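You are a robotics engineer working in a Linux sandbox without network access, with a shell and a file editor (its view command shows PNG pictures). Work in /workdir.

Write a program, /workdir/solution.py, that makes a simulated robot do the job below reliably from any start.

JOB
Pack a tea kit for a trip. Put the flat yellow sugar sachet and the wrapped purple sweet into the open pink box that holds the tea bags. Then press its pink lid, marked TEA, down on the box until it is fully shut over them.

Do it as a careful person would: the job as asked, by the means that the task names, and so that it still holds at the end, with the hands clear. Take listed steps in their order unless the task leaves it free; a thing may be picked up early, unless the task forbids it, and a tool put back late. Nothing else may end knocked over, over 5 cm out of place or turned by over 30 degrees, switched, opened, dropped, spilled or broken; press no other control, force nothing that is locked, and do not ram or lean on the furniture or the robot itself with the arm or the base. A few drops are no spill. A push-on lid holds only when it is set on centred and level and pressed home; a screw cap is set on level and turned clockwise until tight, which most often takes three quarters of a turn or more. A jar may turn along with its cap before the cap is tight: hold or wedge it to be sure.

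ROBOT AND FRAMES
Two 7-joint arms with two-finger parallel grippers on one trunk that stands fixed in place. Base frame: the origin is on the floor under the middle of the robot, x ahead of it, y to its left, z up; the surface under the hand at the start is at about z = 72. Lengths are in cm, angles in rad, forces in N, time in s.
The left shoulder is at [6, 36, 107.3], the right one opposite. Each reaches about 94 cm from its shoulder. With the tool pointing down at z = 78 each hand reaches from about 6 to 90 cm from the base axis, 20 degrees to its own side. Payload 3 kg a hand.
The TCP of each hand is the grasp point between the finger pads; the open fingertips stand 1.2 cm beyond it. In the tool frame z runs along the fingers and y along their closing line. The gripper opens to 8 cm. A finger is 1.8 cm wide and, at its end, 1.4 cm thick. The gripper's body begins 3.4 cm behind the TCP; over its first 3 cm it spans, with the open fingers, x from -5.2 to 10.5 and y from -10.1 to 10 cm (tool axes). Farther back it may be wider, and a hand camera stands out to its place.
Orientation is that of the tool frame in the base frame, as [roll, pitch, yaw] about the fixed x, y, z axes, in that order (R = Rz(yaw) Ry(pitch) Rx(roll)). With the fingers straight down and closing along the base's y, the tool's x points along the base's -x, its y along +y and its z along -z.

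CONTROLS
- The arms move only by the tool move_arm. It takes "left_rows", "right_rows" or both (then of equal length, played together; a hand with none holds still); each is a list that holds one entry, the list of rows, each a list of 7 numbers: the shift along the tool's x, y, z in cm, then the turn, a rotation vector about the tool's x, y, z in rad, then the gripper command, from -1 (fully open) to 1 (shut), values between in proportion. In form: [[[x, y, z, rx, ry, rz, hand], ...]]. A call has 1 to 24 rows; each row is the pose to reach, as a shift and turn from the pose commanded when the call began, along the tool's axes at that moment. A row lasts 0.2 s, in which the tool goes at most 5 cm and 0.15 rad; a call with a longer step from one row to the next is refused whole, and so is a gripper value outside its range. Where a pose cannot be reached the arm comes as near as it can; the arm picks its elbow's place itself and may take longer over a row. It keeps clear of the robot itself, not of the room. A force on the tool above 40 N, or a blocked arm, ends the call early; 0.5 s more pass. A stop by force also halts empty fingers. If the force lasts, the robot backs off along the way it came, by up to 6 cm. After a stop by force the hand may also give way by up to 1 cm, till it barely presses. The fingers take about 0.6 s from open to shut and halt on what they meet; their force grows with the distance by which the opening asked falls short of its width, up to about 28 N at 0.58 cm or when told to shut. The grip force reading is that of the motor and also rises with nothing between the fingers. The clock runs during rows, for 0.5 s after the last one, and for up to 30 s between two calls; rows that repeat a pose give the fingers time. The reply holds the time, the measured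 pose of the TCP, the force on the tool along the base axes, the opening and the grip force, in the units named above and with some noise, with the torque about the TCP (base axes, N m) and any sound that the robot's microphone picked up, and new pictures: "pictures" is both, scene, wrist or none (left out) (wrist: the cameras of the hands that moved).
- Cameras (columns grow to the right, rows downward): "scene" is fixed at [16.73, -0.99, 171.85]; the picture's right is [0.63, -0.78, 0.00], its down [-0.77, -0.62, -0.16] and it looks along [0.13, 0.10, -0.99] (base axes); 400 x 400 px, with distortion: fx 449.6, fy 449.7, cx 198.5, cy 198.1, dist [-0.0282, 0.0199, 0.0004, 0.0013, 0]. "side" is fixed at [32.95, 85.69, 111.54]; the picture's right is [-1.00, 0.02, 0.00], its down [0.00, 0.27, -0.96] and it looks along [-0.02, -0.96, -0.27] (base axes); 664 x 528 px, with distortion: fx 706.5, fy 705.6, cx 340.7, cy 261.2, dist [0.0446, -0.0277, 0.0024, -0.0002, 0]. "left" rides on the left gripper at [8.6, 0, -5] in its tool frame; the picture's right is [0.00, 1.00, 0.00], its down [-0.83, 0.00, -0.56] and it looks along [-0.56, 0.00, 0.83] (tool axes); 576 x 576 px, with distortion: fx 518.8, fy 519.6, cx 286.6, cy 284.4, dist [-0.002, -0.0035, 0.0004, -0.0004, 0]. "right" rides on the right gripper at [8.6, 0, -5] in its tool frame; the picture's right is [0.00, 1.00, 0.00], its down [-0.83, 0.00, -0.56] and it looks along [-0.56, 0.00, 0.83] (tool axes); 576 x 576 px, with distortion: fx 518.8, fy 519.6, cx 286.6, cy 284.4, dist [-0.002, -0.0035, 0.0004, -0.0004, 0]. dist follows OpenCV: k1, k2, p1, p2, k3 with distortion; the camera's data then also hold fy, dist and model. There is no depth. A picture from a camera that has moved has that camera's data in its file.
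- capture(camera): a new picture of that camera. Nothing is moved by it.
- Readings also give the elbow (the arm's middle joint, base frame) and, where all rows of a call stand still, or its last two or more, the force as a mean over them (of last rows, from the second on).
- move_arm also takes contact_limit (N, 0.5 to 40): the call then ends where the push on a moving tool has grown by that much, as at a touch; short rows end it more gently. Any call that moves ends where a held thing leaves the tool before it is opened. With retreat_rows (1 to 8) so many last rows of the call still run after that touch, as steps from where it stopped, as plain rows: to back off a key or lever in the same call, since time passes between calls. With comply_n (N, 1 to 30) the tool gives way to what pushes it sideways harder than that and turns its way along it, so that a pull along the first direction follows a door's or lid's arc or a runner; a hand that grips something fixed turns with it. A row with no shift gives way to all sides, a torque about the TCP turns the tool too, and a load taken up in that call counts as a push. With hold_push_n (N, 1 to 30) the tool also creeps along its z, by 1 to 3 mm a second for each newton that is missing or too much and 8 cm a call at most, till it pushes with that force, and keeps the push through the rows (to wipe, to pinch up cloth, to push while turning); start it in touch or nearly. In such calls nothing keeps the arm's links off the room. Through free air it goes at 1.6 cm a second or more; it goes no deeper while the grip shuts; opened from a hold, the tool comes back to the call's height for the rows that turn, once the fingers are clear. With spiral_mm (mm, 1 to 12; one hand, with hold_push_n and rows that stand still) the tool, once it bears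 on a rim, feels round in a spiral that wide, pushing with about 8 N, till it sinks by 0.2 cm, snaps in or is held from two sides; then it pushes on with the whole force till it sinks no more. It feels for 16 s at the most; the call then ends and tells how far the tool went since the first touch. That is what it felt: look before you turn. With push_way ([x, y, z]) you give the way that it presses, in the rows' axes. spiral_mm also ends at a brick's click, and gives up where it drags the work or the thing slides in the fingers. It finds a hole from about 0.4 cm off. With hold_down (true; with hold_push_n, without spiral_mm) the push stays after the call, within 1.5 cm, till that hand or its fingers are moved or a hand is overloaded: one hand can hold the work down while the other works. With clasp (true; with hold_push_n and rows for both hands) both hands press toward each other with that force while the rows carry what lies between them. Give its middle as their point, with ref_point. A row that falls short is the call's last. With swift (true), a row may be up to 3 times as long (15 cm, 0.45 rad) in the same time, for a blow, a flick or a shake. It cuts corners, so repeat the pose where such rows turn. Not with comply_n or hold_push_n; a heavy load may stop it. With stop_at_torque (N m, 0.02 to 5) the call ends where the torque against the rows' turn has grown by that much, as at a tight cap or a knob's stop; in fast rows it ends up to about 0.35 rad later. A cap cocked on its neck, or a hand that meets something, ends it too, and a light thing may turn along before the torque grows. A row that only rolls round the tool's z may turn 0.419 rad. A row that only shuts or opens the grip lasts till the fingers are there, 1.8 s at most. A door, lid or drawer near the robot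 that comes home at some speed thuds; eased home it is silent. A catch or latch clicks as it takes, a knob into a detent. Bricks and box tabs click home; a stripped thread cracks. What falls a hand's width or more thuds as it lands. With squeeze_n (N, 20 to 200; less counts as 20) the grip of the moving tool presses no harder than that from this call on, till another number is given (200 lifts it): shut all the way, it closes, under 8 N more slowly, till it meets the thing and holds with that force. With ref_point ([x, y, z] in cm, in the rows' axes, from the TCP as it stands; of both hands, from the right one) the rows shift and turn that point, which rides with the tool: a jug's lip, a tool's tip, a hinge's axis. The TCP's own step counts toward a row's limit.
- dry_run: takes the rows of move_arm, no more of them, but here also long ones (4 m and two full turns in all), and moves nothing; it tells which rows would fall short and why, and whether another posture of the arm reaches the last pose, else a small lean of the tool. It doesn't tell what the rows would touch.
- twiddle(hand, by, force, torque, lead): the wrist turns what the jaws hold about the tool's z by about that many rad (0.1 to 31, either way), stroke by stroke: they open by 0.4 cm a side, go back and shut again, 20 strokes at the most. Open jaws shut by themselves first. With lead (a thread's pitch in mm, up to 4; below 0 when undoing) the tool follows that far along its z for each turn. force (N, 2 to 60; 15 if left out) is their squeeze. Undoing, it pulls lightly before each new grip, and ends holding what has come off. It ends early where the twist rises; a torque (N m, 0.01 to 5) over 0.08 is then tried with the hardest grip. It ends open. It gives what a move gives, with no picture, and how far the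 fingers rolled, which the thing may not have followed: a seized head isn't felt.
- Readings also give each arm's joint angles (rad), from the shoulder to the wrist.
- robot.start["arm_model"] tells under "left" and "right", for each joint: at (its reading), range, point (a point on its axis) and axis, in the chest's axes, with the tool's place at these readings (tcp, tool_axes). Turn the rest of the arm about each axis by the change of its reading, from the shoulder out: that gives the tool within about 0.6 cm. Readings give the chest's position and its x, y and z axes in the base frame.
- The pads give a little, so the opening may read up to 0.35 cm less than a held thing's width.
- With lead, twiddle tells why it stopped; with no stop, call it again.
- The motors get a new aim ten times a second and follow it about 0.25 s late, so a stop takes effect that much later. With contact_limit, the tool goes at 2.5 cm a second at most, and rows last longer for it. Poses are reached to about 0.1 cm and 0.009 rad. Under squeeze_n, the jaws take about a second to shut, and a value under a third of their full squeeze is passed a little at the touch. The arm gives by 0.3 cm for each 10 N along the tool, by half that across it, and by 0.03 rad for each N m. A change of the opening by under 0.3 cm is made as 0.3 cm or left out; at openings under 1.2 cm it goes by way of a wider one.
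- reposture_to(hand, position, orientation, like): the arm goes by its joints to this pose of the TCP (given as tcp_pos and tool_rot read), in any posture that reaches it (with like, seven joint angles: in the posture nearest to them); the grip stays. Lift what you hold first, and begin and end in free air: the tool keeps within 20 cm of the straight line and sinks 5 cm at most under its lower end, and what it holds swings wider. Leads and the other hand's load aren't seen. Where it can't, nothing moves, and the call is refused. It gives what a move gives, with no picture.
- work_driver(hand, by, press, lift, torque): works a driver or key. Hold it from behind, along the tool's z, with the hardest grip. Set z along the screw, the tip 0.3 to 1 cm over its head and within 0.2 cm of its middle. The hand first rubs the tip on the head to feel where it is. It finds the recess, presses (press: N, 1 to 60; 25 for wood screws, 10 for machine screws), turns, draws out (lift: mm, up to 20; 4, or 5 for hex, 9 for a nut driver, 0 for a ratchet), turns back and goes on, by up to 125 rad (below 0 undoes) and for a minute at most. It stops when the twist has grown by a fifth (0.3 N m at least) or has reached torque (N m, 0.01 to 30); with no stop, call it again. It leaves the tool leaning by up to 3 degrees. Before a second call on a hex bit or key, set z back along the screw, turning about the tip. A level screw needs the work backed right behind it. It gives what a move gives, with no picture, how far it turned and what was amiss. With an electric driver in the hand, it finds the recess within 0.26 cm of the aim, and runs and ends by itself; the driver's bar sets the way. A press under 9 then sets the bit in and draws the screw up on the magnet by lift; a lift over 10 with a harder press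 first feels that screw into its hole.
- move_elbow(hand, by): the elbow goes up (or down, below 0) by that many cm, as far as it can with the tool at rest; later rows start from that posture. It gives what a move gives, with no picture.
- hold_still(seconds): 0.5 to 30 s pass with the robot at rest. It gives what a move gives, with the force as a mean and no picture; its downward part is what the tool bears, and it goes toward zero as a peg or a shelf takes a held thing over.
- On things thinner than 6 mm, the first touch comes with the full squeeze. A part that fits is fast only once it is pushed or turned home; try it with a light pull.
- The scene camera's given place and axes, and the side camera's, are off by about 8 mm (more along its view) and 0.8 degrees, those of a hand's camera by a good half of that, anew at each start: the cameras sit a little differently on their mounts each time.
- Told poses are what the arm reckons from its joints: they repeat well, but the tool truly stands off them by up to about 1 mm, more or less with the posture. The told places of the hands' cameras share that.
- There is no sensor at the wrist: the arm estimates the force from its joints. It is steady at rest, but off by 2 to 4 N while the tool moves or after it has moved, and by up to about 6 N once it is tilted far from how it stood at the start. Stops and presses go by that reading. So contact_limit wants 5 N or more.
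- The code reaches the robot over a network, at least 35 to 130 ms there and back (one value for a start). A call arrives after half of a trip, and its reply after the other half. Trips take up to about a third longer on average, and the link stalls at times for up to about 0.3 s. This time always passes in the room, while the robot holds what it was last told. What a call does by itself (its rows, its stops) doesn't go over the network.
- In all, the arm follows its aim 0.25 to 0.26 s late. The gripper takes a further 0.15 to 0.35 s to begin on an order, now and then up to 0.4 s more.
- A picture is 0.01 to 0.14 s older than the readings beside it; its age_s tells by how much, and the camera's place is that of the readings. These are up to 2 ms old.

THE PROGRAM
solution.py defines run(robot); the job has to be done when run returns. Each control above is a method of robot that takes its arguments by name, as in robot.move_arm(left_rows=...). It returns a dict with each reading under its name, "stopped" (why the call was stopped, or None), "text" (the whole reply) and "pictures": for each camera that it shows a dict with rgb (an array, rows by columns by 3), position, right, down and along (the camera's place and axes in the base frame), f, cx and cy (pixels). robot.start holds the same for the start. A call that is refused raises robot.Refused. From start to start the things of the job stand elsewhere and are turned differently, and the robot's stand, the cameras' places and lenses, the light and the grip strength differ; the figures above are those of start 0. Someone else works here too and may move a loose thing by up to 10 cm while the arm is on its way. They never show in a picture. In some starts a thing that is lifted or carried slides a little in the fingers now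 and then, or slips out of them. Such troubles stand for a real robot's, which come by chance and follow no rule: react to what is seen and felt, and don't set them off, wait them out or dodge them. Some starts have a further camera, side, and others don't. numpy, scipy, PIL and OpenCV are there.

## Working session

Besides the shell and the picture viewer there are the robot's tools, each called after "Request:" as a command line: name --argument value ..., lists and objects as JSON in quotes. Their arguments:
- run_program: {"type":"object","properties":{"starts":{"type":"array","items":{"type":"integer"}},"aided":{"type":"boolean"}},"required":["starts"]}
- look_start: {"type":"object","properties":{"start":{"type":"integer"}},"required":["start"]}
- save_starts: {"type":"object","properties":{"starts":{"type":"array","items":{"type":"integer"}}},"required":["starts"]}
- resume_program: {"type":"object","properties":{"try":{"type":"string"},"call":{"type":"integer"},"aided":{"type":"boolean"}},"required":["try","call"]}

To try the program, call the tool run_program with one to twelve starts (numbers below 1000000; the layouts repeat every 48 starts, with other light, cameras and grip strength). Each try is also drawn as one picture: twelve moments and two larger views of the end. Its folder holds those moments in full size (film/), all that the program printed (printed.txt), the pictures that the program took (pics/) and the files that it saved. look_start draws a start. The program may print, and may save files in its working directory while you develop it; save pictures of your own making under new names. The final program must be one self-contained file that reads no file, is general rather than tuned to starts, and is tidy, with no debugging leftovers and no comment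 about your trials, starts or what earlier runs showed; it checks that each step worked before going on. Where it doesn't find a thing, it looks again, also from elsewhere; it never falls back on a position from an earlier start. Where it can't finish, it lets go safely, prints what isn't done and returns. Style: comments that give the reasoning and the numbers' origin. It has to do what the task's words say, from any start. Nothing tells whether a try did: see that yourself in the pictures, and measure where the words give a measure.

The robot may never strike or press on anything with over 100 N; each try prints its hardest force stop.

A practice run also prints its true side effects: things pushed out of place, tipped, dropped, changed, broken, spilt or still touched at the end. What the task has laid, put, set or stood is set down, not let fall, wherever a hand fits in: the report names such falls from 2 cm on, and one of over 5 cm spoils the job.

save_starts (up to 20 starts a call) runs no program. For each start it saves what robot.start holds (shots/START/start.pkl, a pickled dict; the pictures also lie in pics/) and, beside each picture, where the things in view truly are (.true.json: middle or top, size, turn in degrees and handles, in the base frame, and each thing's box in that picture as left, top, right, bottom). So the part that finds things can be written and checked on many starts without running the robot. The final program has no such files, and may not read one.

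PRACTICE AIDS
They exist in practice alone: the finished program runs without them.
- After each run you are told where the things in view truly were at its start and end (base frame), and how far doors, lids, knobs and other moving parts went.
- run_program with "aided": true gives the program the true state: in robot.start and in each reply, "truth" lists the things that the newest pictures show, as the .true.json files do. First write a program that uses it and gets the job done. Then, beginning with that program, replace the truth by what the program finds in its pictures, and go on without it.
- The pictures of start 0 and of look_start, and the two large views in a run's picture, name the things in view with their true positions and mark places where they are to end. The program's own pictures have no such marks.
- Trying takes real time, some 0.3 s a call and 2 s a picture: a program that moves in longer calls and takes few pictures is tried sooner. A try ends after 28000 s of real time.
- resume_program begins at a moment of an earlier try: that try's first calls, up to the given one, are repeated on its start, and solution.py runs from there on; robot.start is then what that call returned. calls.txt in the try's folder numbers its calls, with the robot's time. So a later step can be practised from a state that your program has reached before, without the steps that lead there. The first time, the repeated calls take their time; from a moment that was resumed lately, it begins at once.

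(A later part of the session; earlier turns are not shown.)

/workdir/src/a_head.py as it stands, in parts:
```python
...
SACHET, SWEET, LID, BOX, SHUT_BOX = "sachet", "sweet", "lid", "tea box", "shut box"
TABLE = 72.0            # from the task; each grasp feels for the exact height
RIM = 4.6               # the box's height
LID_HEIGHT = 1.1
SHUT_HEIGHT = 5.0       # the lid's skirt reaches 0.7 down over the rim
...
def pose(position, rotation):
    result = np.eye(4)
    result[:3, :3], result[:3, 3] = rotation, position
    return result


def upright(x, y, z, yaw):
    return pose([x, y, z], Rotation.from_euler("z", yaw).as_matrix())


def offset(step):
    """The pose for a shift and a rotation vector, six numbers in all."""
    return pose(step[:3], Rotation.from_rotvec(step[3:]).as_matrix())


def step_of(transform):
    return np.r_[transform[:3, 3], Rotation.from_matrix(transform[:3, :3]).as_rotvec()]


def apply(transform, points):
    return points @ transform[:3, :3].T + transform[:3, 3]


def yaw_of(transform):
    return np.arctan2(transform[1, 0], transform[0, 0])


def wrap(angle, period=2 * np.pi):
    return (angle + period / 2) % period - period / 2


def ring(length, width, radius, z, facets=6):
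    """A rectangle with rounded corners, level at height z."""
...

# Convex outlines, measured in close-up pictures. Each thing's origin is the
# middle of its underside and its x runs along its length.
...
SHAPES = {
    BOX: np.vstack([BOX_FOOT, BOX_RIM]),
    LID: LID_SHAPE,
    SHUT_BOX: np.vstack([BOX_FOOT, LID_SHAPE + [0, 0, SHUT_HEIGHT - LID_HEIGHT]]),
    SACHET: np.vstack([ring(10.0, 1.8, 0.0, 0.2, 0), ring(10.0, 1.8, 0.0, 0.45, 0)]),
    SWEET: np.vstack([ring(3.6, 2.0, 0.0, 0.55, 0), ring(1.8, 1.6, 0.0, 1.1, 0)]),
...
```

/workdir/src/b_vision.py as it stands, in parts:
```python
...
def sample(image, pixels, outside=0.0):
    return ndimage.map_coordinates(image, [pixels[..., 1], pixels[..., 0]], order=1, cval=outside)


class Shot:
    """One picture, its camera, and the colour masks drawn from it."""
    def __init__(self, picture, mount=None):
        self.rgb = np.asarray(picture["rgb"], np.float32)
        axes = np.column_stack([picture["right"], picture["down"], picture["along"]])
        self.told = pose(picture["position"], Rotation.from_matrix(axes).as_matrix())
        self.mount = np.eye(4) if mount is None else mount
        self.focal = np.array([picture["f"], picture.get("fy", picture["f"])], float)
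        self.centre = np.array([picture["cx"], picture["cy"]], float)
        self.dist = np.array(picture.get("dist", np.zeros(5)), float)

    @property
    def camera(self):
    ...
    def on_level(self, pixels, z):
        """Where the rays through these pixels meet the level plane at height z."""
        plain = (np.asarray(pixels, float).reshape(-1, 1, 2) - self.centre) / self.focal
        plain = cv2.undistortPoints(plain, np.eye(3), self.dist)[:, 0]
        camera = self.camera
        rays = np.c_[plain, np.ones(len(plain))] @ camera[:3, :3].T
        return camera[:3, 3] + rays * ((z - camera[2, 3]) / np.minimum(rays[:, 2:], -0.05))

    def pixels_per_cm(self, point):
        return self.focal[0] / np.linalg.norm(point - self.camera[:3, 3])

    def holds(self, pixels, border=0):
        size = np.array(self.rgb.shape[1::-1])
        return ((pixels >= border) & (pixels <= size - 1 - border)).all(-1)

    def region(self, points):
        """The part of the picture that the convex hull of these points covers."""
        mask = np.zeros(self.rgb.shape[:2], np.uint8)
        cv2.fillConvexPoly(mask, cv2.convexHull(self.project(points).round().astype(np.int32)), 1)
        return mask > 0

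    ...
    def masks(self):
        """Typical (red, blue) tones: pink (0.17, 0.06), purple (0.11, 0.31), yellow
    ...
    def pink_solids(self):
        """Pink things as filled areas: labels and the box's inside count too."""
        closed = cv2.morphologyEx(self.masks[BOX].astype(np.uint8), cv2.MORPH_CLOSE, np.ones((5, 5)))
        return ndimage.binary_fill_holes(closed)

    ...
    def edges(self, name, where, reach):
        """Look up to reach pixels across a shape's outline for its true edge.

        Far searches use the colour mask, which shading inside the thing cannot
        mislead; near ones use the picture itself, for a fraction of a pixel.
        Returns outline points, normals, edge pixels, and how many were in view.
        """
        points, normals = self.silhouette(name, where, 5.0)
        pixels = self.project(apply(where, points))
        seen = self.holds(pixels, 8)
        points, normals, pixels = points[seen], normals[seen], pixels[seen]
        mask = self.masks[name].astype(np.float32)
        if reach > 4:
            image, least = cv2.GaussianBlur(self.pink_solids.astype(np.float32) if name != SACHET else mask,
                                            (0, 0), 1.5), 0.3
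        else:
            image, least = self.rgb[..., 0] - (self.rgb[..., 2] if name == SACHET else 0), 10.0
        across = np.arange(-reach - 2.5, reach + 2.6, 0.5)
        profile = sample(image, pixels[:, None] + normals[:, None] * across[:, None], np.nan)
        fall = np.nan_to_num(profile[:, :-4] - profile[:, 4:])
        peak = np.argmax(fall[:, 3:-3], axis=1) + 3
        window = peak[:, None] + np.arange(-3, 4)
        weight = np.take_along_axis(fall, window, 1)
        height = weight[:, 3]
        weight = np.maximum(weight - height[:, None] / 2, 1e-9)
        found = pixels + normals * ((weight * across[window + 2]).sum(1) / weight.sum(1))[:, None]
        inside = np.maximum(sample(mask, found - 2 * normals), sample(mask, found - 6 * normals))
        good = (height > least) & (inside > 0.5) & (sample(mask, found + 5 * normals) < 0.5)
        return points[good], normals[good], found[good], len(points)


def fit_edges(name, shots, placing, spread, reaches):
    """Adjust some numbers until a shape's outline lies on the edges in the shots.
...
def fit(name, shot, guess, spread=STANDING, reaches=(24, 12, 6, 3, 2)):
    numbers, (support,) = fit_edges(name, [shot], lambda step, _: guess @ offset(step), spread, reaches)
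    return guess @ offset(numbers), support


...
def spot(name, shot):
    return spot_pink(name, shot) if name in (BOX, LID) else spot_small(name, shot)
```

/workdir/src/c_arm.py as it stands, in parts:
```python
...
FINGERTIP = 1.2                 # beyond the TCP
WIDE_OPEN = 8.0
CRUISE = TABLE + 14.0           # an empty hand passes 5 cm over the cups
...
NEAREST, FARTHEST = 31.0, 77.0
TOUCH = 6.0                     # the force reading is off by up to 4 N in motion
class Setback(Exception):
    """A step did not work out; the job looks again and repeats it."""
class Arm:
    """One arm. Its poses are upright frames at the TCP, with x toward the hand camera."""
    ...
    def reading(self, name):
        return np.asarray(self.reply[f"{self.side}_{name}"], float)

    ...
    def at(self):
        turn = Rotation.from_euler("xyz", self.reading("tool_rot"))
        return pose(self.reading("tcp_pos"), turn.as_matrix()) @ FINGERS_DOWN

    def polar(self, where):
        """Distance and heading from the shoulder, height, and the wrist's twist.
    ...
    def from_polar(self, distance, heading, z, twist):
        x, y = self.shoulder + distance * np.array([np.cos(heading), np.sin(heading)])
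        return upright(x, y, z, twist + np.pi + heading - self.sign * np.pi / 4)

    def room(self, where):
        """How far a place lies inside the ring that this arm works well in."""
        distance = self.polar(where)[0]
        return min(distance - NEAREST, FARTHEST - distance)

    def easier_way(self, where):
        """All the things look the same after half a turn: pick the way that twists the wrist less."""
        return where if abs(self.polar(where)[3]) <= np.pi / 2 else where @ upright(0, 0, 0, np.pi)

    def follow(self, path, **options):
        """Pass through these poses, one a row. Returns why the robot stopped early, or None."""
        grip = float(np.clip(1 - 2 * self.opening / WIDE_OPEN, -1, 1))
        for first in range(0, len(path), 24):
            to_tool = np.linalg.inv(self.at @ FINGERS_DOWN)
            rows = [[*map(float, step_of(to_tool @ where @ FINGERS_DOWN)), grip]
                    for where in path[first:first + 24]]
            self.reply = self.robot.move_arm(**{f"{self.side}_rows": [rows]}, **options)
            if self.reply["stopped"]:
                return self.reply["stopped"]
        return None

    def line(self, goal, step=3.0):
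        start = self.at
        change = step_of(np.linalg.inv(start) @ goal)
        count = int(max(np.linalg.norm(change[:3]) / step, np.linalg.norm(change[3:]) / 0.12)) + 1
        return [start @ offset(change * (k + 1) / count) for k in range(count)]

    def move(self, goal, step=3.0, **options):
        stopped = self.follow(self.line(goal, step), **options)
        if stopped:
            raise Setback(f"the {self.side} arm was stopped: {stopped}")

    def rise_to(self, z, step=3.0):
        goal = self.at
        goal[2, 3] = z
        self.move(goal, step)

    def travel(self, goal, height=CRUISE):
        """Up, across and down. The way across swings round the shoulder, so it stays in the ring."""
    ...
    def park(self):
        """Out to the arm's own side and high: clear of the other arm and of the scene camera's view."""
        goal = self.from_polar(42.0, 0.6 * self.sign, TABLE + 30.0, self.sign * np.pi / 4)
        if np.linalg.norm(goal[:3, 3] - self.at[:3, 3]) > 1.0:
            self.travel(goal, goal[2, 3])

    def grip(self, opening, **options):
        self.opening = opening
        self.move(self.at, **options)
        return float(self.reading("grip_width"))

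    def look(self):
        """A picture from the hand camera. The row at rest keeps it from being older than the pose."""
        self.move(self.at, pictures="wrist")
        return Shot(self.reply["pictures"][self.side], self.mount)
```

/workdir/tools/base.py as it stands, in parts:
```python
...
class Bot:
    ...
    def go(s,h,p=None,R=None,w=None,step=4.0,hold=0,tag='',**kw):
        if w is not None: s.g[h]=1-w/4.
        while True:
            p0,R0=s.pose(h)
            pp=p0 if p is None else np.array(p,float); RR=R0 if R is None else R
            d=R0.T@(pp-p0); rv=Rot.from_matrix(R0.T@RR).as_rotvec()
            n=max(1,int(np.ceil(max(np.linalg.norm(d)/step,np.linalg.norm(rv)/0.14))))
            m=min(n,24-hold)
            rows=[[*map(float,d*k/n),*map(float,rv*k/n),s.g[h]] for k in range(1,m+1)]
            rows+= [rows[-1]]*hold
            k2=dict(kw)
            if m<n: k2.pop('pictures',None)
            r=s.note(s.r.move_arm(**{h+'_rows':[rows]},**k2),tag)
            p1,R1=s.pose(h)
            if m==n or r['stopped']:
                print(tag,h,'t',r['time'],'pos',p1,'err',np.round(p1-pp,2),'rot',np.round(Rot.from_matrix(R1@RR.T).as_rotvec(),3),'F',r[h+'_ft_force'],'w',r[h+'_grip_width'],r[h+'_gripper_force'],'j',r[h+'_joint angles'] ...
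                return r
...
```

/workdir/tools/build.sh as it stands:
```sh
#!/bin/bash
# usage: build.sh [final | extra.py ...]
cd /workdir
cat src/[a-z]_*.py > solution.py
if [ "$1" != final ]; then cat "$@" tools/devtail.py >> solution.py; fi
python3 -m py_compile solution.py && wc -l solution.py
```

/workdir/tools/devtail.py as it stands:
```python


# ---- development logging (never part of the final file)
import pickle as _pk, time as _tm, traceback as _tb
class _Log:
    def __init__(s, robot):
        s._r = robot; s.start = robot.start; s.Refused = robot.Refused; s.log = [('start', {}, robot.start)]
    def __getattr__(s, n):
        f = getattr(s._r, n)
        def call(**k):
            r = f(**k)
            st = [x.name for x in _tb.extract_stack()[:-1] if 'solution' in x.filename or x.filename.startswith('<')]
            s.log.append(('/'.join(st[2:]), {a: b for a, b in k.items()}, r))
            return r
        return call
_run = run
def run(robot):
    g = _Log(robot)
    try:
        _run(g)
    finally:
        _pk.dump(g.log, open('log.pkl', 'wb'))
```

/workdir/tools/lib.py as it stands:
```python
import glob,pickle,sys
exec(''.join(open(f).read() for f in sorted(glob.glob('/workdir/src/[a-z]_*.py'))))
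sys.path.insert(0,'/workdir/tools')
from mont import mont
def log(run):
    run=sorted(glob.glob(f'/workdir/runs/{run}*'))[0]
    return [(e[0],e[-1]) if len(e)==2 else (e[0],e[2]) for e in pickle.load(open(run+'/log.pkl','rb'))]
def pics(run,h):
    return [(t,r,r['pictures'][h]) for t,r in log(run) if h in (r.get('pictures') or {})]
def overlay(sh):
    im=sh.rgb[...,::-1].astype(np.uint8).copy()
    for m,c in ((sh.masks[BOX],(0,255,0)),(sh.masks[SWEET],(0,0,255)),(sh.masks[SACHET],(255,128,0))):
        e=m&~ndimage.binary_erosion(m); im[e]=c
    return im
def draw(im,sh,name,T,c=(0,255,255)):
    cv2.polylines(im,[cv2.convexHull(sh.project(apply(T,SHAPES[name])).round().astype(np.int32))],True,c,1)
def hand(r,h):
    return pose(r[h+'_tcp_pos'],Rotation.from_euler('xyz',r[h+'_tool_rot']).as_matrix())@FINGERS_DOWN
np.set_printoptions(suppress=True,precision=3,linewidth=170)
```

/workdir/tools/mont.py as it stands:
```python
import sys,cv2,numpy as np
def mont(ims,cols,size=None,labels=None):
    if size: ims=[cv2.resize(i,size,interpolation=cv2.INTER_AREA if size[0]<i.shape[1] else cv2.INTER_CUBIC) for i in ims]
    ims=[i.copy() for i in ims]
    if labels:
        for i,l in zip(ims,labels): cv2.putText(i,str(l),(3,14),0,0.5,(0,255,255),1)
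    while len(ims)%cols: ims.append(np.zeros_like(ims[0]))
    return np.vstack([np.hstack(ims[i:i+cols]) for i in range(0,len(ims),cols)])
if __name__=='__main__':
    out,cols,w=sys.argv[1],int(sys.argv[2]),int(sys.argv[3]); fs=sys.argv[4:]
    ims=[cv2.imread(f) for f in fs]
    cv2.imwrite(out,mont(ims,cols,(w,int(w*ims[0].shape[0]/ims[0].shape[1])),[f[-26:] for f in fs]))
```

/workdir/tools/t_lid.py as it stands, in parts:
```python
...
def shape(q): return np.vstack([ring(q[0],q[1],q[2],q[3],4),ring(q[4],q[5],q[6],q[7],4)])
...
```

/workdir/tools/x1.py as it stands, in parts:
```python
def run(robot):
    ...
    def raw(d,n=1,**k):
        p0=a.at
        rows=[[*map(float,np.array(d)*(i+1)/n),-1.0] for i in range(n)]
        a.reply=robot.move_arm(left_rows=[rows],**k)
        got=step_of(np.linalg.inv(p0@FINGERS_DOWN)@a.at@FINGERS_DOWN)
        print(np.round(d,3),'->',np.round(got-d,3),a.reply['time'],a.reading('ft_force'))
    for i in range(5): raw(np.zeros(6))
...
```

View /workdir/tmp/a.png

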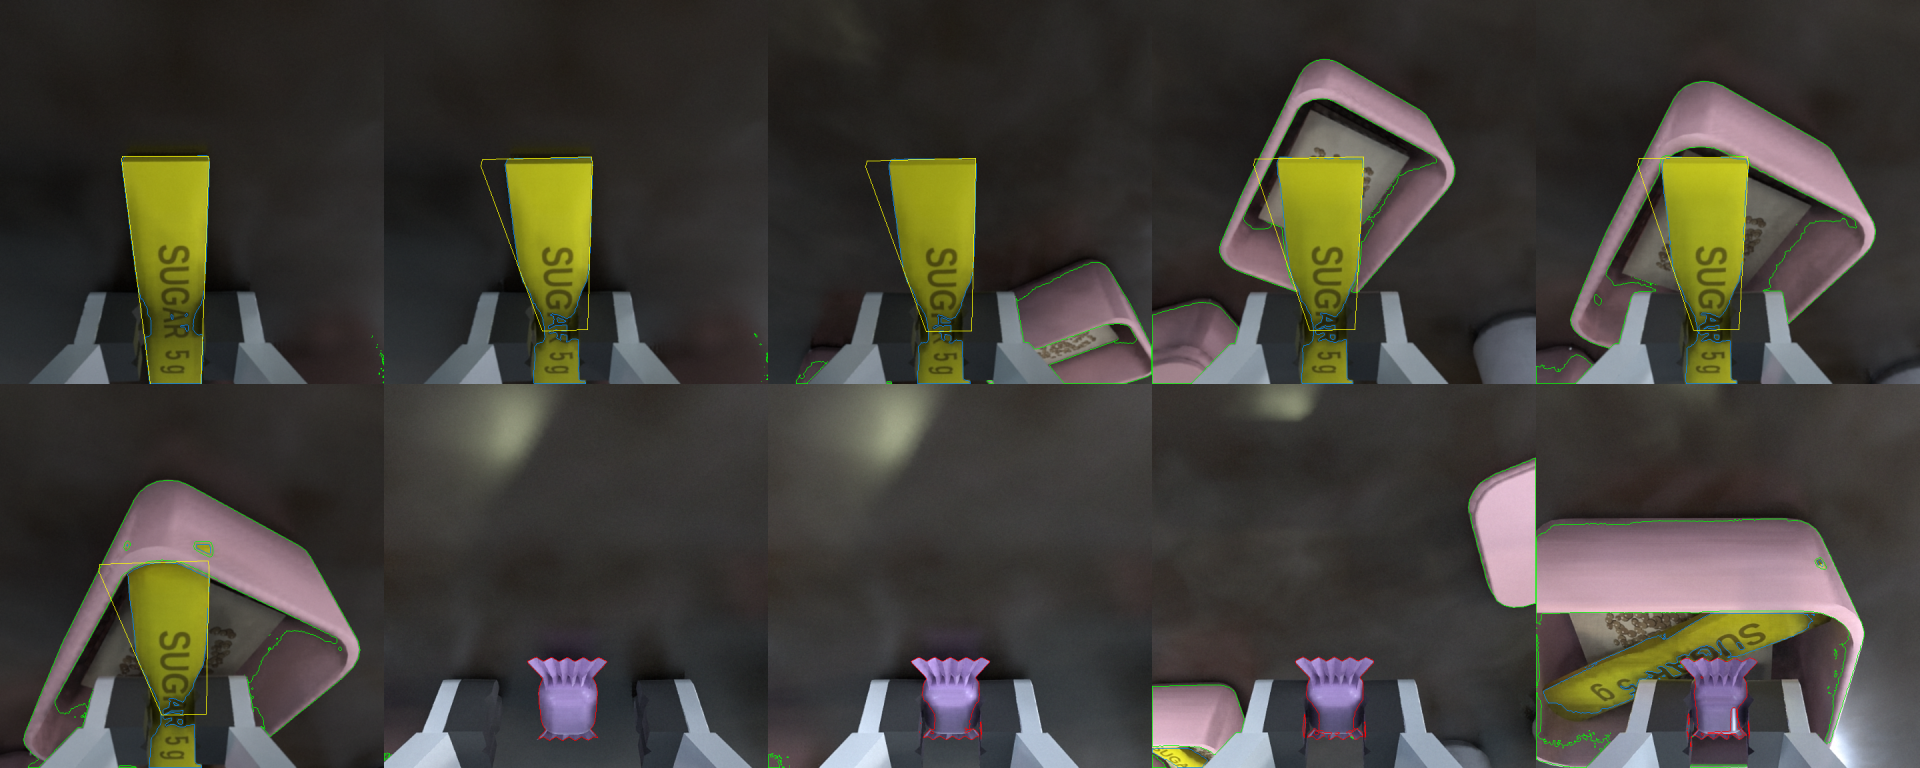

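```bash
cd /workdir; python3 - <<'E'
p='src/b_vision.py'; s=open(p).read()
s=s.replace("""        self.dist = np.array(picture.get("dist", np.zeros(5)), float)
""","""        self.dist = np.array(picture.get("dist", np.zeros(5)), float)
        self.hidden = np.zeros(self.rgb.shape[:2], bool)        # covered by something in the hand
""")
s=s.replace("""        seen = self.holds(pixels, 8)
""","""        seen = self.holds(pixels, 8) & ~sample(self.hidden, pixels).astype(bool)
""")
s=s.replace("""    return ndimage.map_coordinates(image, [pixels[..., 1], pixels[..., 0]], order=1, cval=outside)""",
"""    return ndimage.map_coordinates(image.astype(np.float32), [pixels[..., 1], pixels[..., 0]],
                                   order=1, cval=outside)""")
s=s.replace("""seen = self.holds(pixels, 8) & ~sample(self.hidden, pixels).astype(bool)""","""seen = self.holds(pixels, 8) & (sample(self.hidden, pixels) == 0)""")
s=s.replace("""        mask = self.masks[name].astype(np.float32)
        if reach > 4:
            image, least = cv2.GaussianBlur(self.pink_solids.astype(np.float32) if name != SACHET else mask,
                                            (0, 0), 1.5), 0.3
        else:
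            image, least = self.rgb[..., 0] - (self.rgb[..., 2] if name == SACHET else 0), 10.0
""","""        if reach > 4:
            image, least = cv2.GaussianBlur(self.pink_solids.astype(np.float32), (0, 0), 1.5), 0.3
        else:
            image, least = self.rgb[..., 0], 10.0
""")
s=s.replace("""        inside = np.maximum(sample(mask,""","""        mask = self.masks[name]
        inside = np.maximum(sample(mask,""")
s=s.rstrip('\n')+'''


def apart(first, second):
    return np.linalg.norm(first[:2, 3] - second[:2, 3])


def measure(name, shot, guess):
    """The pose of the thing on the table that a hand camera shows nearest to guess, or None."""
    found = spot(name, shot)
    if name in (BOX, LID):
        # The shut sugar box has the same lid, but 4 cm higher up it looks too big to fit.
        found = [where for where, support in (fit(name, shot, where) for where in found) if support > 0.6]
    if not found:
        return None
    best = min(found, key=lambda where: apart(where, guess))
    return upright(*best[:2, 3], TABLE, yaw_of(guess) + wrap(yaw_of(best) - yaw_of(guess), np.pi))


def between_fingers(name, shot, hand, depth):
    """The pose, in the hand's frame, of the sachet or the sweet that it holds; None if it is gone.

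    Only the end toward the camera is in clear view. It is 1.9 wide on both,
    so it looks too narrow if the thing lies farther down than the given depth.
    """
    half_length, height = (5.0, 0.3) if name == SACHET else (1.8, 0.55)
    parts, _ = ndimage.label(ndimage.binary_closing(shot.masks[name], iterations=2))
    gap = shot.region(apply(hand, ring(2.0, 1.0, 0.0, height - depth, 0) + [0.5, 0, 0]))
    counts = np.bincount(parts[gap], minlength=2)[1:]
    if counts.max() < 0.25 * gap.sum():
        return None
    rows, columns = np.nonzero(parts == counts.argmax() + 1)
    points = apply(np.linalg.inv(hand), shot.on_level(np.c_[columns, rows], hand[2, 3] - depth + height))
    farthest = np.percentile(points[:, 0], 99.9)
    across = np.percentile(points[points[:, 0] > farthest - 0.8, 1], [0.1, 99.9])
    scale = 1.9 / max(across[1] - across[0], 0.1)
    print("   held", name, round(farthest, 2), across.round(2), round(scale, 3))  #DBG
    if not 0.75 < scale < 1.35:
        return None
    yaw = np.arctan2(across.mean(), farthest) if name == SACHET else 0.0
    return upright(0, 0, -depth, yaw) @ upright(farthest - half_length, 0, 0, 0)


def lies_inside(name, shot, box):
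    """Whether a thing shows within the box's opening and nowhere covers its rim."""
    opening = shot.region(apply(box, ring(8.6, 6.0, 0.9, RIM)))
    rim = shot.region(apply(box, ring(9.4, 6.8, 1.3, RIM))) & ~shot.region(apply(box, ring(8.9, 6.3, 1.05, RIM)))
    pixel_area = shot.pixels_per_cm(box[:3, 3] + [0, 0, RIM]) ** -2
    within, over = ((shot.masks[name] & part).sum() * pixel_area for part in (opening, rim))
    print("   inside", name, round(within, 2), round(over, 3))  #DBG
    return within > (4.0 if name == SACHET else 1.0) and over < 0.05


'''
open(p,'w').write(s)
p='src/c_arm.py'; s=open(p).read()
s=s.replace('''    def follow(self''','''    def above(self, where, z, back=0.0):
        """A pose over a place, turned like it, drawn back toward the camera's side, within the ring."""
        goal = self.easier_way(upright(*where[:2, 3], z, yaw_of(where))) @ upright(back, 0, 0, 0)
        distance, heading, _, twist = self.polar(goal)
        return self.from_polar(np.clip(distance, NEAREST, FARTHEST), heading, z, twist)

    def follow(self''')
s=s.replace('''    def rise_to(''','''    def settle(self, goal, within=0.04):
        """Friction leaves the arm up to 1 mm off after each move, so it corrects until it is there."""
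        for _ in range(6):
            if abs(step_of(np.linalg.inv(self.at) @ goal) * [1, 1, 0.5, 6, 6, 6]).max() < within:
                return
            self.move(goal)

    def feel(self, goal, step=0.1, force=TOUCH):
        """Creep toward goal; tells whether a touch ended that."""
        return self.follow(self.line(goal, step), contact_limit=force) is not None

    def rise_to(''')
s=s.replace('''        goal = self.at
        goal[2, 3] = z
        self.move(goal, step)
''','''        self.move(at_height(self.at, z), step)
''')
open(p,'w').write(s)
p='src/a_head.py'; s=open(p).read()
s=s.replace('''def yaw_of(''','''def at_height(transform, z):
    return pose([*transform[:2, 3], z], transform[:3, :3])


def yaw_of(''')
open(p,'w').write(s)
E
cat > src/d_job.py <<'E'
# ----------------------------------------------------------------------- job

LOOKOUT = TABLE + 23.0          # the hand camera sees 13 cm to each side from here
HOVER = TABLE + 10.0            # fingertips 1.8 over the cups
CARRY = TABLE + 8.0             # for the underside of a carried thing: 1 cm over the cups
TRIES = 6

OPEN_FOR = {SACHET: 3.5, SWEET: 4.0, LID: WIDE_OPEN}
OFF_TABLE = {SACHET: 0.12, SWEET: 0.12, LID: 0.3}       # the fingertips' height in a grasp
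SACHET_PINCH = 1.3              # holds the soft, 1.7 wide sachet with under 2 N; more would crush it

# Where things go, in the box's frame. The sachet only fits along a diagonal;
# the sweet goes on the tea bags beside it, with the fingers clear of the walls.
SACHET_ANGLE = np.radians(30)
SWEET_PLACE = (-1.45, 0.85, np.radians(62))
SET_DOWN = {SACHET: TABLE + 2.9, SWEET: TABLE + 3.4}    # tea bags reach up to 2.8, the sachet to 3.5


class Job:
    def __init__(self, robot):
        self.robot = robot
        self.arms = [Arm(robot, "left"), Arm(robot, "right")]
        self.arm = None             # the one at work; the other is parked
        self.places = {}            # where each thing was last seen
        self.held = None            # the pose of the held thing in the hand's frame

    def use(self, arm):
        for other in self.arms:
            if other is not arm:
                other.park()
        self.arm = arm

    def arm_for(self, where):
        """The arm that reaches this place and the box with most ease, else the one nearer its own."""
        def merit(arm):
            both = min(arm.room(where), arm.room(self.places.get(BOX, where)))
            return min(both, 6.0) + 2.0 * (arm is self.arm) if both > 0 else arm.room(where) - 100.0
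        return max(self.arms, key=merit)

    # ------------------------------------------------------------ looking

    def guesses(self, name):
        """Places worth a close look: the last known, the scene camera's, then a hand camera's sweep."""
        if name in self.places:
            yield self.places[name]
        self.use(None)
        yield from spot(name, Shot(self.robot.capture(camera="scene")["pictures"]["scene"]))[:3]
        for arm in self.arms:
            for distance, heading in ((36, 0.2), (40, 0.7), (45, 1.1), (62, 0.7), (60, 0.25)):
                self.use(arm)
                arm.travel(arm.from_polar(distance, -heading * arm.sign, TABLE + 32.0, arm.sign * np.pi / 4))
                yield from spot(name, arm.look())[:2]

    def find(self, name, arm=None):
        """Returns a picture from over the thing, in which it has been recognised and measured."""
        for where in self.guesses(name):
            for _ in range(3):
                self.use(arm or self.arm_for(where))
                self.arm.travel(self.arm.above(where, LOOKOUT, 2.0))
                shot = self.arm.look()
                guess, where = where, measure(name, shot, where)
                print("  look", name, self.arm.side, guess[:2, 3].round(2), None if where is None else (where[:2, 3].round(2), np.degrees(yaw_of(where)).round(1)))  #DBG
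                if where is None:
                    break
                if apart(where, guess) < 3.0:       # else it may be cut off by the picture's border
                    self.places[name] = where
                    return shot
        raise Setback(f"the {name} is nowhere to be seen")

    def calibrate(self, arm):
        """Find the hand camera's mounting error from views of the box all round the wrist's range."""
        self.find(BOX, arm)
        box, shots = self.places[BOX], []
        for twist, z, shift in ((-1.3, 14, (3, -3)), (-0.4, 10, (0, 0)), (0.5, 20, (5, 1)), (1.4, 11, (1, 2))):
            distance, heading = arm.polar(box)[:2]
            view = arm.from_polar(distance, heading, TABLE + z, twist) @ upright(*shift, 0, 0)
            distance, heading, _, twist = arm.polar(view)
            arm.travel(arm.from_polar(np.clip(distance, NEAREST, FARTHEST), heading, TABLE + z, twist), HOVER)
            shots.append(arm.look())

        def placing(numbers, shot):
            shift = shot.told @ np.linalg.inv(offset(numbers[3:])) @ np.linalg.inv(shot.told)
            return shift @ box @ upright(numbers[0], numbers[1], 0, numbers[2])

        # The task gives about 0.5 cm and 0.01 rad for the mounting error.
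        numbers, support = fit_edges(BOX, shots, placing, [2, 2, 0.3] + [0.5] * 3 + [0.01] * 3,
                                     (45, 30, 15, 6, 3, 2))
        print("  calib", arm.side, numbers.round(3), np.round(support, 2))  #DBG
        if min(support) < 0.5:
            raise Setback("the views of the box do not agree")
        arm.mount = offset(numbers[3:])
        self.places[BOX] = box @ upright(numbers[0], numbers[1], 0, numbers[2])

    def look_again(self, name):
        """Measure a thing from where the hand is; someone may have moved it."""
        before = self.places[name]
        where = measure(name, self.arm.look(), before)
        print("  again", name, None if where is None else step_of(np.linalg.inv(before) @ where)[[0, 1, 5]].round(3))  #DBG
        if where is not None:
            self.places[name] = where
        if where is None or apart(where, before) > 1.5 or abs(wrap(yaw_of(where) - yaw_of(before))) > 0.3:
            raise Setback(f"the {name} is no longer where it was")
        return where

    def check_hold(self, name):
        """A picture in which the held thing is measured anew, as it may slide in the fingers."""
        shot, hand = self.arm.look(), self.arm.at
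        if name == LID:
            where, support = fit(LID, shot, hand @ self.held, (1, 0.1, 0.2, 0.01, 0.1, 0.02), (40, 20, 8, 3, 2))
            gripped = abs(self.arm.reading("grip_width") - 7.35) < 0.3
            self.held = np.linalg.inv(hand) @ where if gripped and support > 0.3 else None
            print("   held lid", step_of(np.linalg.inv(hand) @ where).round(3), round(support, 2))  #DBG
        else:
            self.held = between_fingers(name, shot, hand, -self.held[2, 3])
        if self.held is None:
            raise Setback(f"the {name} is not in the fingers")
        shot.hidden = ndimage.binary_dilation(shot.region(apply(hand @ self.held, SHAPES[name])), iterations=10)
        return shot

    # ------------------------------------------------------------ handling

    def pick(self, name):
        self.find(name)
        arm = self.arm_for(self.places[name])
        if arm.mount is None:
            self.calibrate(arm)
        if arm is not self.arm or apart(arm.at, self.places[name]) > 4.0:
            self.find(name, arm)
        where = self.places[name] = arm.easier_way(self.places[name])
        arm.opening = OPEN_FOR[name]
        arm.travel(at_height(where, HOVER), HOVER)
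        where = self.look_again(name)
        arm.move(at_height(where, TABLE + 5.0), 1.0, contact_limit=TOUCH)
        where = self.look_again(name)
        arm.move(at_height(where, TABLE + 3.0), 1.0, contact_limit=TOUCH)
        arm.settle(at_height(where, TABLE + 3.0), 0.1)
        arm.move(at_height(where, TABLE + FINGERTIP + 0.4), 0.4, contact_limit=TOUCH)
        touched = arm.feel(at_height(where, TABLE + FINGERTIP - 0.5))
        floor = arm.at[2, 3] - FINGERTIP
        print("  floor", touched, floor.round(2))  #DBG
        if not touched or floor > TABLE + 0.3:
            raise Setback(f"the fingers do not reach the table beside the {name}")
        grasp = at_height(where, floor + FINGERTIP + OFF_TABLE[name])
        arm.move(grasp)
        arm.settle(grasp, 0.06 if name == LID else 0.1)
        width = arm.grip(SACHET_PINCH if name == SACHET else 0.0, squeeze_n=20)
        print("  grip", width, arm.reading("gripper_force"), arm.at[:3, 3].round(2))  #DBG
        self.held = upright(0, 0, floor - arm.at[2, 3], 0)
        self.check_hold(name)
        arm.rise_to(arm.at[2, 3] + 1.0, 0.5)

    def bring(self, name, place, z):
        """Carry the held thing to height z over a place given in the box's frame."""
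        arm = self.arm
        goal = at_height(self.places[BOX] @ place, CARRY) @ np.linalg.inv(self.held)
        if abs(arm.polar(goal)[3]) > np.pi / 2:
            place = place @ upright(0, 0, 0, np.pi)
            goal = at_height(self.places[BOX] @ place, CARRY) @ np.linalg.inv(self.held)
        arm.travel(goal, goal[2, 3])
        for height in (CARRY, z):
            self.check_box(self.check_hold(name))
            arm.move(at_height(self.places[BOX] @ place, z) @ np.linalg.inv(self.held), 1.0, contact_limit=TOUCH)
        return place

    def check_box(self, shot):
        """Measure the box in a picture that also shows the held thing, so their errors cancel."""
        before = self.places[BOX]
        where, support = fit(BOX, shot, before)
        print("   box", step_of(np.linalg.inv(before) @ where).round(3), round(support, 2))  #DBG
        if support < 0.5:
            raise Setback("the box is no longer where it was")
        self.places[BOX] = upright(*where[:2, 3], TABLE, yaw_of(where))

    def pack(self, name):
        self.pick(name)
        arm = self.arm
        place = upright(0, 0, 0, SACHET_ANGLE) if name == SACHET else upright(*SWEET_PLACE[:2], 0, SWEET_PLACE[2])
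        place = self.bring(name, place, TABLE + RIM + 1.0)
        aim = self.places[BOX] @ place
        arm.settle(at_height(aim, TABLE + RIM + 1.0) @ np.linalg.inv(self.held), 0.06)
        touched = arm.feel(at_height(aim, SET_DOWN[name]) @ np.linalg.inv(self.held), 0.25)
        print("  down", touched, arm.at[:3, 3].round(2), arm.reading("ft_force"))  #DBG
        arm.grip(arm.reading("grip_width") + 0.7)
        self.held = None
        arm.rise_to(TABLE + RIM + 3.0, 1.0)
        arm.travel(arm.above(self.places[BOX], TABLE + 15.0, -1.0))
        shot = arm.look()
        self.check_box(shot)
        if not lies_inside(name, shot, self.places[BOX]):
            raise Setback(f"the {name} does not lie inside the box")

    def shut(self):
        self.pick(LID)
        arm = self.arm
        place = self.bring(LID, np.eye(4), TABLE + RIM + 0.5)
        aim = self.places[BOX] @ place
        arm.settle(at_height(aim, TABLE + RIM + 0.3) @ np.linalg.inv(self.held))
        self.check_box(self.check_hold(LID))
        aim = self.places[BOX] @ place
        arm.settle(at_height(aim, TABLE + RIM + 0.3) @ np.linalg.inv(self.held))
        seat = at_height(aim, TABLE + SHUT_HEIGHT - LID_HEIGHT - 0.8) @ np.linalg.inv(self.held)
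        touched = arm.feel(seat)
        print("  seat", touched, (arm.at @ self.held)[:3, 3].round(2), arm.reading("ft_force"))  #DBG
        self.check_box(self.check_hold(LID))
        touched = arm.feel(seat, 0.1, 18)
        print("  press", touched, (arm.at @ self.held)[:3, 3].round(2), arm.reading("ft_force"), "snap" in arm.reply["text"])  #DBG
        self.check_box(self.check_hold(LID))
        arm.grip(WIDE_OPEN)
        self.held = None
        arm.rise_to(HOVER, 1.0)
        arm.look()

    def insist(self, step, *arguments):
        for _ in range(TRIES):
            try:
                step(*arguments)
                return True
            except Setback as why:
                print(f"Setback: {why}.")
                self.arm.look()  #DBG
                if self.held is not None: return False  #DBG
                self.arm.rise_to(max(CRUISE, self.arm.at[2, 3]), 1.0)
        return False


def run(robot):
    job = Job(robot)
    job.insist(job.find, BOX) and job.insist(job.pack, SACHET) and job.insist(job.pack, SWEET) and job.insist(job.shut)
    job.use(None)
E
tools/build.sh /dev/null
```

```text
762 solution.py
```

Request:
run_program --starts '[4]' --aided true

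```text
start 4: the program ran to its end; ended at 193 s after 109 calls; force stops 0; side effects: none; picture: runs/009_start4/film.png
truly, at the start (base frame, cm): yellow sugar sachet middle [45.0, -15.0, 72.3]; pink tea box top [49.5, 3.5, 72.3], turned 8.0 degrees; wrapped sweet middle [34.0, 0.6, 72.5], turned -119.0 degrees; pink tea box middle [49.5, 3.5, 74.3], turned 8.0 degrees; pink sugar box lid middle [66.5, -10.0, 76.5], turned 28.0 degrees; sponge middle [62.0, -33.0, 73.6]; gold-banded cup middle [59.2, 22.8, 75.5], turned 165.0 degrees; pink sugar box middle [66.5, -10.0, 74.3], turned 28.0 degrees; water bottle middle [75.0, -36.0, 82.6], turned -90.0 degrees; gold-banded cup middle [61.6, 12.6, 75.5], turned 175.0 degrees; pink tea box lid middle [44.0, 24.0, 72.5], turned -90.0 degrees; tea bag middle [49.5, 3.5, 74.4]; tea bag middle [49.5, 3.5, 73.6]; tea bag middle [49.5, 3.5, 72.8]; kettle base contact middle [86.5, -13.0, 74.6], slid to -0.0 (shut 0.0, open 0.4); small paper scrap middle [75.4, 37.7, 72.1], its own corners [[74.9, 38.8, 72.1], [74.9, 36.6, 72.1], [75.9, 36.6, 72.1], [75.9, 38.8, 72.0]], 100% lying open
truly, at the end (base frame, cm): yellow sugar sachet middle [49.3, 3.6, 75.1]; pink tea box top [49.4, 3.6, 72.3], turned 8.0 degrees; wrapped sweet middle [47.3, 4.5, 75.2], turned -107.0 degrees; pink tea box middle [49.4, 3.6, 74.3], turned 8.0 degrees; teaspoon middle [65.0, -51.0, 72.7], turned 3.0 degrees; teaspoon middle [64.0, -46.0, 72.7], turned -1.0 degrees; sponge middle [62.0, -33.0, 73.6]
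truly, parts that move: kettle base contact slides from 0 (shut) to 4 (open) mm: -0 at the start, -0 to -0 on the way, -0 at the end
  look tea box left [49.9   4.69] (array([49.89,  3.6 ]), np.float64(7.7))
  look sachet left [ 45.18 -14.05] (array([ 44.82, -15.06]), np.float64(35.2))
  look tea box left [49.89  3.6 ] (array([49.85,  3.61]), np.float64(7.7))
  calib left [-0.204  0.032 -0.011  0.187 -0.263 -0.134 -0.001 -0.006  0.008] [0.74 1.   1.   1.  ]
  look sachet left [ 44.82 -15.06] (array([ 45.07, -14.96]), np.float64(34.6))
  again sachet [-0.006 -0.01  -0.003]
  again sachet [ 0.013  0.032 -0.001]
  floor True 72.04
  grip 1.2 1.9 [ 45.07 -14.85  73.36]
   held sachet 5.07 [-0.95  0.92] 1.014
   held sachet 5.04 [-0.93  0.9 ] 1.039
   box [-0.014 -0.035  0.014 -0.     0.     0.001] 0.79
   held sachet 5.08 [-0.93  0.91] 1.033
   box [ 0.002  0.006  0.009 -0.     0.    -0.001] 0.68
  down False [49.56  3.53 76.14] [0.  1.2 1.9]
   box [-0.019  0.082  0.01   0.     0.     0.001] 0.99
   inside sachet 13.17 0.0
  look sweet left [34.03  1.72] (array([34.17,  0.71]), np.float64(61.0))
  again sweet [-0.049  0.003 -0.002]
  again sweet [ 0.028  0.024 -0.003]
  floor True 72.05
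  grip 1.54 17.8 [34.16  0.81 73.34]
   held sweet 1.79 [-1.11  0.87] 0.961
   held sweet 1.69 [-1.06  0.86] 0.988
   box [ 0.023 -0.1   -0.009 -0.     0.    -0.002] 1.0
   held sweet 1.74 [-1.09  0.88] 0.965
   box [-0.009  0.026  0.024 -0.001 -0.001 -0.   ] 0.83
  down False [48.17  4.36 76.66] [-0.1  1.5  1.8]
   box [ 0.01   0.105  0.023  0.    -0.     0.001] 1.0
   inside sweet 5.36 0.0
  look lid left [44.28 25.71] (array([44.12, 24.06]), np.float64(89.6))
  again lid [-0.022 -0.048 -0.002]
  again lid [-0.015  0.021 -0.   ]
  floor True 72.03
  grip 7.35 18.3 [44.13 23.98 73.48]
   held lid [ 4.600e-02 -1.200e-01 -1.428e+00  1.000e-03 -4.000e-03 -1.000e-03] 0.95
   held lid [-0.194 -0.115 -1.469  0.    -0.003  0.002] 0.79
   box [ 0.009 -0.014  0.012  0.    -0.    -0.001] 0.99
   held lid [-2.050e-01 -1.520e-01 -1.436e+00  1.000e-03 -0.000e+00  2.000e-03] 0.64
   box [ 0.016 -0.005  0.032  0.     0.    -0.001] 0.99
   held lid [-2.330e-01 -1.120e-01 -1.443e+00  1.000e-03  0.000e+00  2.000e-03] 0.63
   box [ 0.02  -0.017  0.03   0.     0.     0.001] 1.0
  seat True [49.69  3.62 76.12] [0.5 0.1 2.4]
   held lid [-1.970e-01 -1.050e-01 -1.475e+00  1.000e-03 -1.000e-03  2.000e-03] 0.64
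   box [-0.111 -0.058  0.022  0.     0.    -0.002] 1.0
  press True [49.67  3.64 75.95] [0.  0.4 1.8] True
   held lid [-0.201 -0.111 -1.435  0.    -0.003  0.002] 0.63
   box [-0.015  0.123  0.023 -0.     0.    -0.   ] 1.0
```

View /workdir/runs/009_start4/film.png

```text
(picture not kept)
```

```bash
cd /workdir; cat > tools/show.py <<'E'
from lib import *
run=sys.argv[1]; a=int(sys.argv[2]) if len(sys.argv)>2 else 0; b=int(sys.argv[3]) if len(sys.argv)>3 else None
w=int(sys.argv[4]) if len(sys.argv)>4 else 300
ims=[];labs=[]
for i,(t,r) in enumerate(log(run)):
    if i<max(a,1) or (b and i>b): continue
    for c,p in (r.get('pictures') or {}).items():
        ims.append(cv2.resize(p['rgb'][...,::-1],(w,w),interpolation=cv2.INTER_AREA)); labs.append(f"{i} {t.split('/')[-3] if t.count('/')>1 else t} {c[0]} {r[c+'_tcp_pos'][2] if c in('left','right') else ''}")
cv2.imwrite('/workdir/tmp/a.png',mont(ims,max(1,1800//w),None,labs))
E
python3 tools/show.py 009
cat > tools/calls.py <<'E'
from lib import *
run=sorted(glob.glob(f'/workdir/runs/{sys.argv[1]}*'))[0]; a=int(sys.argv[2]) if len(sys.argv)>2 else 1; b=int(sys.argv[3]) if len(sys.argv)>3 else 9999
for i,(t,k,r) in enumerate(pickle.load(open(run+'/log.pkl','rb'))):
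    if not a<=i<=b: continue
    h='left' if 'left_rows' in k else 'right'
    extra=[l for l in r['text'].split('\n') if l.startswith('heard')]
    print(i,'/'.join(t.split('/')[-4:]),h[0],r['time'],r[h+'_tcp_pos'],r[h+'_ft_force'],r[h+'_grip_width'],r[h+'_gripper_force'],(r['stopped'] or '')[:150],*extra)
    if len(sys.argv)>4:
        for x in r.get('truth',[]):
            if 'centre' in x and x['name'] in('yellow sugar sachet','wrapped sweet','pink tea box','pink tea box lid'): print('       ',x['name'],x['centre'],x.get('yaw'),x.get('tilt'),x.get('foot_top_z'),x.get('top_z',''))
E
python3 tools/calls.py 009 60 200 t | tail -90
```

```text
        pink tea box lid [44.0, 24.0, 72.5] -90.0 0 [72.0, 73.1] 
61 pack/pick/move/follow l 114.5 [34.15, 0.8, 73.35] [-1.1, 0.8, 1.4] 4.01 0.1 
        yellow sugar sachet [49.5, 3.5, 75.1] None None None 75.6
        wrapped sweet [34.0, 0.6, 72.5] -119.0 0 [72.0, 73.1] 
        pink tea box [49.5, 3.5, 74.3] 8.0 0 [72.0, 76.6] 
        pink tea box lid [44.0, 24.0, 72.5] -90.0 0 [72.0, 73.1] 
62 pick/grip/move/follow l 116.5 [34.16, 0.81, 73.34] [-0.7, 0.7, 1.2] 1.54 17.8 
        yellow sugar sachet [49.5, 3.5, 75.1] None None None 75.6
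        wrapped sweet [34.0, 0.6, 72.6] -119.0 0 [72.0, 73.1] 
        pink tea box [49.5, 3.5, 74.3] 8.0 0 [72.0, 76.6] 
        pink tea box lid [44.0, 24.0, 72.5] -90.0 0 [72.0, 73.1] 
63 check_hold/look/move/follow l 117.3 [34.16, 0.81, 73.34] [-0.8, 0.7, 1.6] 1.54 18.1 
        yellow sugar sachet [49.5, 3.5, 75.1] None None None 75.6
        wrapped sweet [34.0, 0.6, 72.6] -119.0 0 [72.0, 73.1] 
        pink tea box [49.5, 3.5, 74.3] 8.0 0 [72.0, 76.6] 
        pink tea box lid [44.0, 24.0, 72.5] -90.0 0 [72.0, 73.1] 
64 pick/rise_to/move/follow l 118.6 [34.11, 0.76, 74.37] [1.6, 1.4, 0.1] 1.54 18.1 
        yellow sugar sachet [49.5, 3.5, 75.1] None None None 75.6
        wrapped sweet [34.0, 0.5, 73.6] -119.0 0 [73.0, 74.1] 
        pink tea box [49.5, 3.5, 74.3] 8.0 0 [72.0, 76.6] 
        pink tea box lid [44.0, 24.0, 72.5] -90.0 0 [72.0, 73.1] 
65 travel/rise_to/move/follow l 119.9 [34.12, 0.79, 81.25] [-0.5, 1.0, 1.1] 1.54 17.9 
        yellow sugar sachet [49.5, 3.5, 75.1] None None None 75.6
        wrapped sweet [34.0, 0.6, 80.5] -119.0 0 [79.9, 81.0] 
        pink tea box [49.5, 3.5, 74.3] 8.0 0 [72.0, 76.6] 
        pink tea box lid [44.0, 24.0, 72.5] -90.0 0 [72.0, 73.1] 
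66 pack/bring/travel/follow l 121.3 [48.04, 4.3, 81.33] [-0.9, 1.0, -0.2] 1.54 17.9 
        yellow sugar sachet [49.5, 3.5, 75.1] None None None 75.6
        wrapped sweet [47.9, 4.0, 80.6] -111.0 1 [80.0, 81.1] 
        pink tea box [49.5, 3.5, 74.3] 8.0 0 [72.0, 76.6] 
        pink tea box lid [44.0, 24.0, 72.5] -90.0 0 [72.0, 73.1] 
67 check_hold/look/move/follow l 122.2 [48.06, 4.31, 81.34] [-0.9, 0.4, 1.1] 1.54 18.1 
        yellow sugar sachet [49.5, 3.5, 75.1] None None None 75.6
        wrapped sweet [48.0, 4.0, 80.6] -111.0 1 [80.0, 81.1] 
        pink tea box [49.5, 3.5, 74.3] 8.0 0 [72.0, 76.6] 
        pink tea box lid [44.0, 24.0, 72.5] -90.0 0 [72.0, 73.1] 
68 pack/bring/move/follow l 123.8 [48.09, 4.28, 78.89] [1.2, 0.7, 0.7] 1.54 17.7 
        yellow sugar sachet [49.5, 3.5, 75.1] None None None 75.6
        wrapped sweet [48.0, 4.0, 78.1] -111.0 0 [77.6, 78.7] 
        pink tea box [49.5, 3.5, 74.3] 8.0 0 [72.0, 76.6] 
        pink tea box lid [44.0, 24.0, 72.5] -90.0 0 [72.0, 73.1] 
69 check_hold/look/move/follow l 124.7 [48.1, 4.29, 78.91] [1.2, 0.7, 0.6] 1.54 18.3 
        yellow sugar sachet [49.5, 3.5, 75.1] None None None 75.6
        wrapped sweet [48.0, 4.0, 78.1] -111.0 0 [77.6, 78.7] 
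        pink tea box [49.5, 3.5, 74.3] 8.0 0 [72.0, 76.6] 
        pink tea box lid [44.0, 24.0, 72.5] -90.0 0 [72.0, 73.1] 
70 pack/bring/move/follow l 125.5 [48.1, 4.29, 78.91] [0.2, 0.7, 1.2] 1.54 17.3 
        yellow sugar sachet [49.5, 3.5, 75.1] None None None 75.6
        wrapped sweet [48.0, 4.0, 78.1] -111.0 0 [77.6, 78.7] 
        pink tea box [49.5, 3.5, 74.3] 8.0 0 [72.0, 76.6] 
        pink tea box lid [44.0, 24.0, 72.5] -90.0 0 [72.0, 73.1] 
71 insist/pack/feel/follow l 128.0 [48.17, 4.36, 76.66] [-0.1, 1.5, 1.8] 1.54 17.5 
        yellow sugar sachet [49.5, 3.5, 75.0] None None None 75.4
        wrapped sweet [48.1, 4.1, 75.9] -111.0 0 [75.3, 76.4] 
        pink tea box [49.5, 3.5, 74.3] 8.0 0 [72.0, 76.6] 
        pink tea box lid [44.0, 24.0, 72.5] -90.0 0 [72.0, 73.1] 
72 pack/grip/move/follow l 129.0 [48.16, 4.35, 76.67] [0.0, 1.3, 1.2] 2.24 0.0 
        yellow sugar sachet [49.6, 3.5, 75.0] None None None 75.4
        wrapped sweet [48.1, 4.4, 75.5] -114.0 23 [74.2, 76.7] 
        pink tea box [49.5, 3.5, 74.3] 8.0 0 [72.0, 76.6] 
        pink tea box lid [44.0, 24.0, 72.5] -90.0 0 [72.0, 73.1] 
73 pack/rise_to/move/follow l 130.2 [48.14, 4.41, 79.58] [0.7, 2.1, 1.1] 2.24 0.0 
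        yellow sugar sachet [49.5, 3.5, 75.1] None None None 75.6
        wrapped sweet [47.7, 4.4, 75.3] -115.0 28 [73.9, 76.7] 
        pink tea box [49.5, 3.5, 74.3] 8.0 0 [72.0, 76.6] 
        pink tea box lid [44.0, 24.0, 72.5] -90.0 0 [72.0, 73.1] 
74 travel/rise_to/move/follow l 131.5 [48.17, 4.45, 85.98] [-0.5, 0.5, 0.8] 2.24 0.1 
        yellow sugar sachet [49.5, 3.5, 75.1] None None None 75.6
        wrapped sweet [47.4, 4.4, 75.2] -109.0 28 [73.8, 76.6] 
        pink tea box [49.5, 3.5, 74.3] 8.0 0 [72.0, 76.6] 
        pink tea box lid [44.0, 24.0, 72.5] -90.0 0 [72.0, 73.1] 
75 insist/pack/travel/follow l 135.8 [50.6, 3.69, 87.06] [-1.5, -0.2, 0.1] 2.24 0.1 
        yellow sugar sachet [49.5, 3.5, 75.1] None None None 75.6
        wrapped sweet [47.4, 4.4, 75.2] -107.0 28 [73.8, 76.6] 
        pink tea box [49.5, 3.5, 74.3] 8.0 0 [72.0, 76.6] 
        pink tea box lid [44.0, 24.0, 72.5] -90.0 0 [72.0, 73.1] 
76 pack/look/move/follow l 136.6 [50.61, 3.66, 87.06] [-0.6, 0.1, 1.4] 2.24 0.1 
        yellow sugar sachet [49.5, 3.5, 75.1] None None None 75.6
        wrapped sweet [47.4, 4.4, 75.2] -107.0 28 [73.8, 76.6] 
        pink tea box [49.5, 3.5, 74.3] 8.0 0 [72.0, 76.6] 
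        pink tea box lid [44.0, 24.0, 72.5] -90.0 0 [72.0, 73.1] 
77 travel/rise_to/move/follow l 138.3 [50.55, 3.6, 101.95] [0.7, 1.9, 1.4] 2.24 0.1 
        yellow sugar sachet [49.5, 3.5, 75.1] None None None 75.6
        wrapped sweet [47.4, 4.4, 75.2] -107.0 28 [73.8, 76.6] 
        pink tea box [49.5, 3.5, 74.3] 8.0 0 [72.0, 76.6] 
        pink tea box lid [44.0, 24.0, 72.5] -90.0 0 [72.0, 73.1] 
78 use/park/travel/follow l 142.6 [40.71, 59.75, 102.21] [0.7, 0.9, 0.9] 2.24 0.0 
        yellow sugar sachet [49.5, 3.5, 75.1] None None None 75.6
        wrapped sweet [47.4, 4.4, 75.2] -107.0 28 [73.8, 76.6] 
        pink tea box [49.5, 3.5, 74.3] 8.0 0 [72.0, 76.6] Traceback (most recent call last):
  File "/workdir/tools/calls.py", line 7, in <module>
    print(i,'/'.join(t.split('/')[-4:]),h[0],r['time'],r[h+'_tcp_pos'],r[h+'_ft_force'],r[h+'_grip_width'],r[h+'_gripper_force'],(r['stopped'] or '')[:150],*extra)
                                             ~^^^^^^^^
KeyError: 'time'
```

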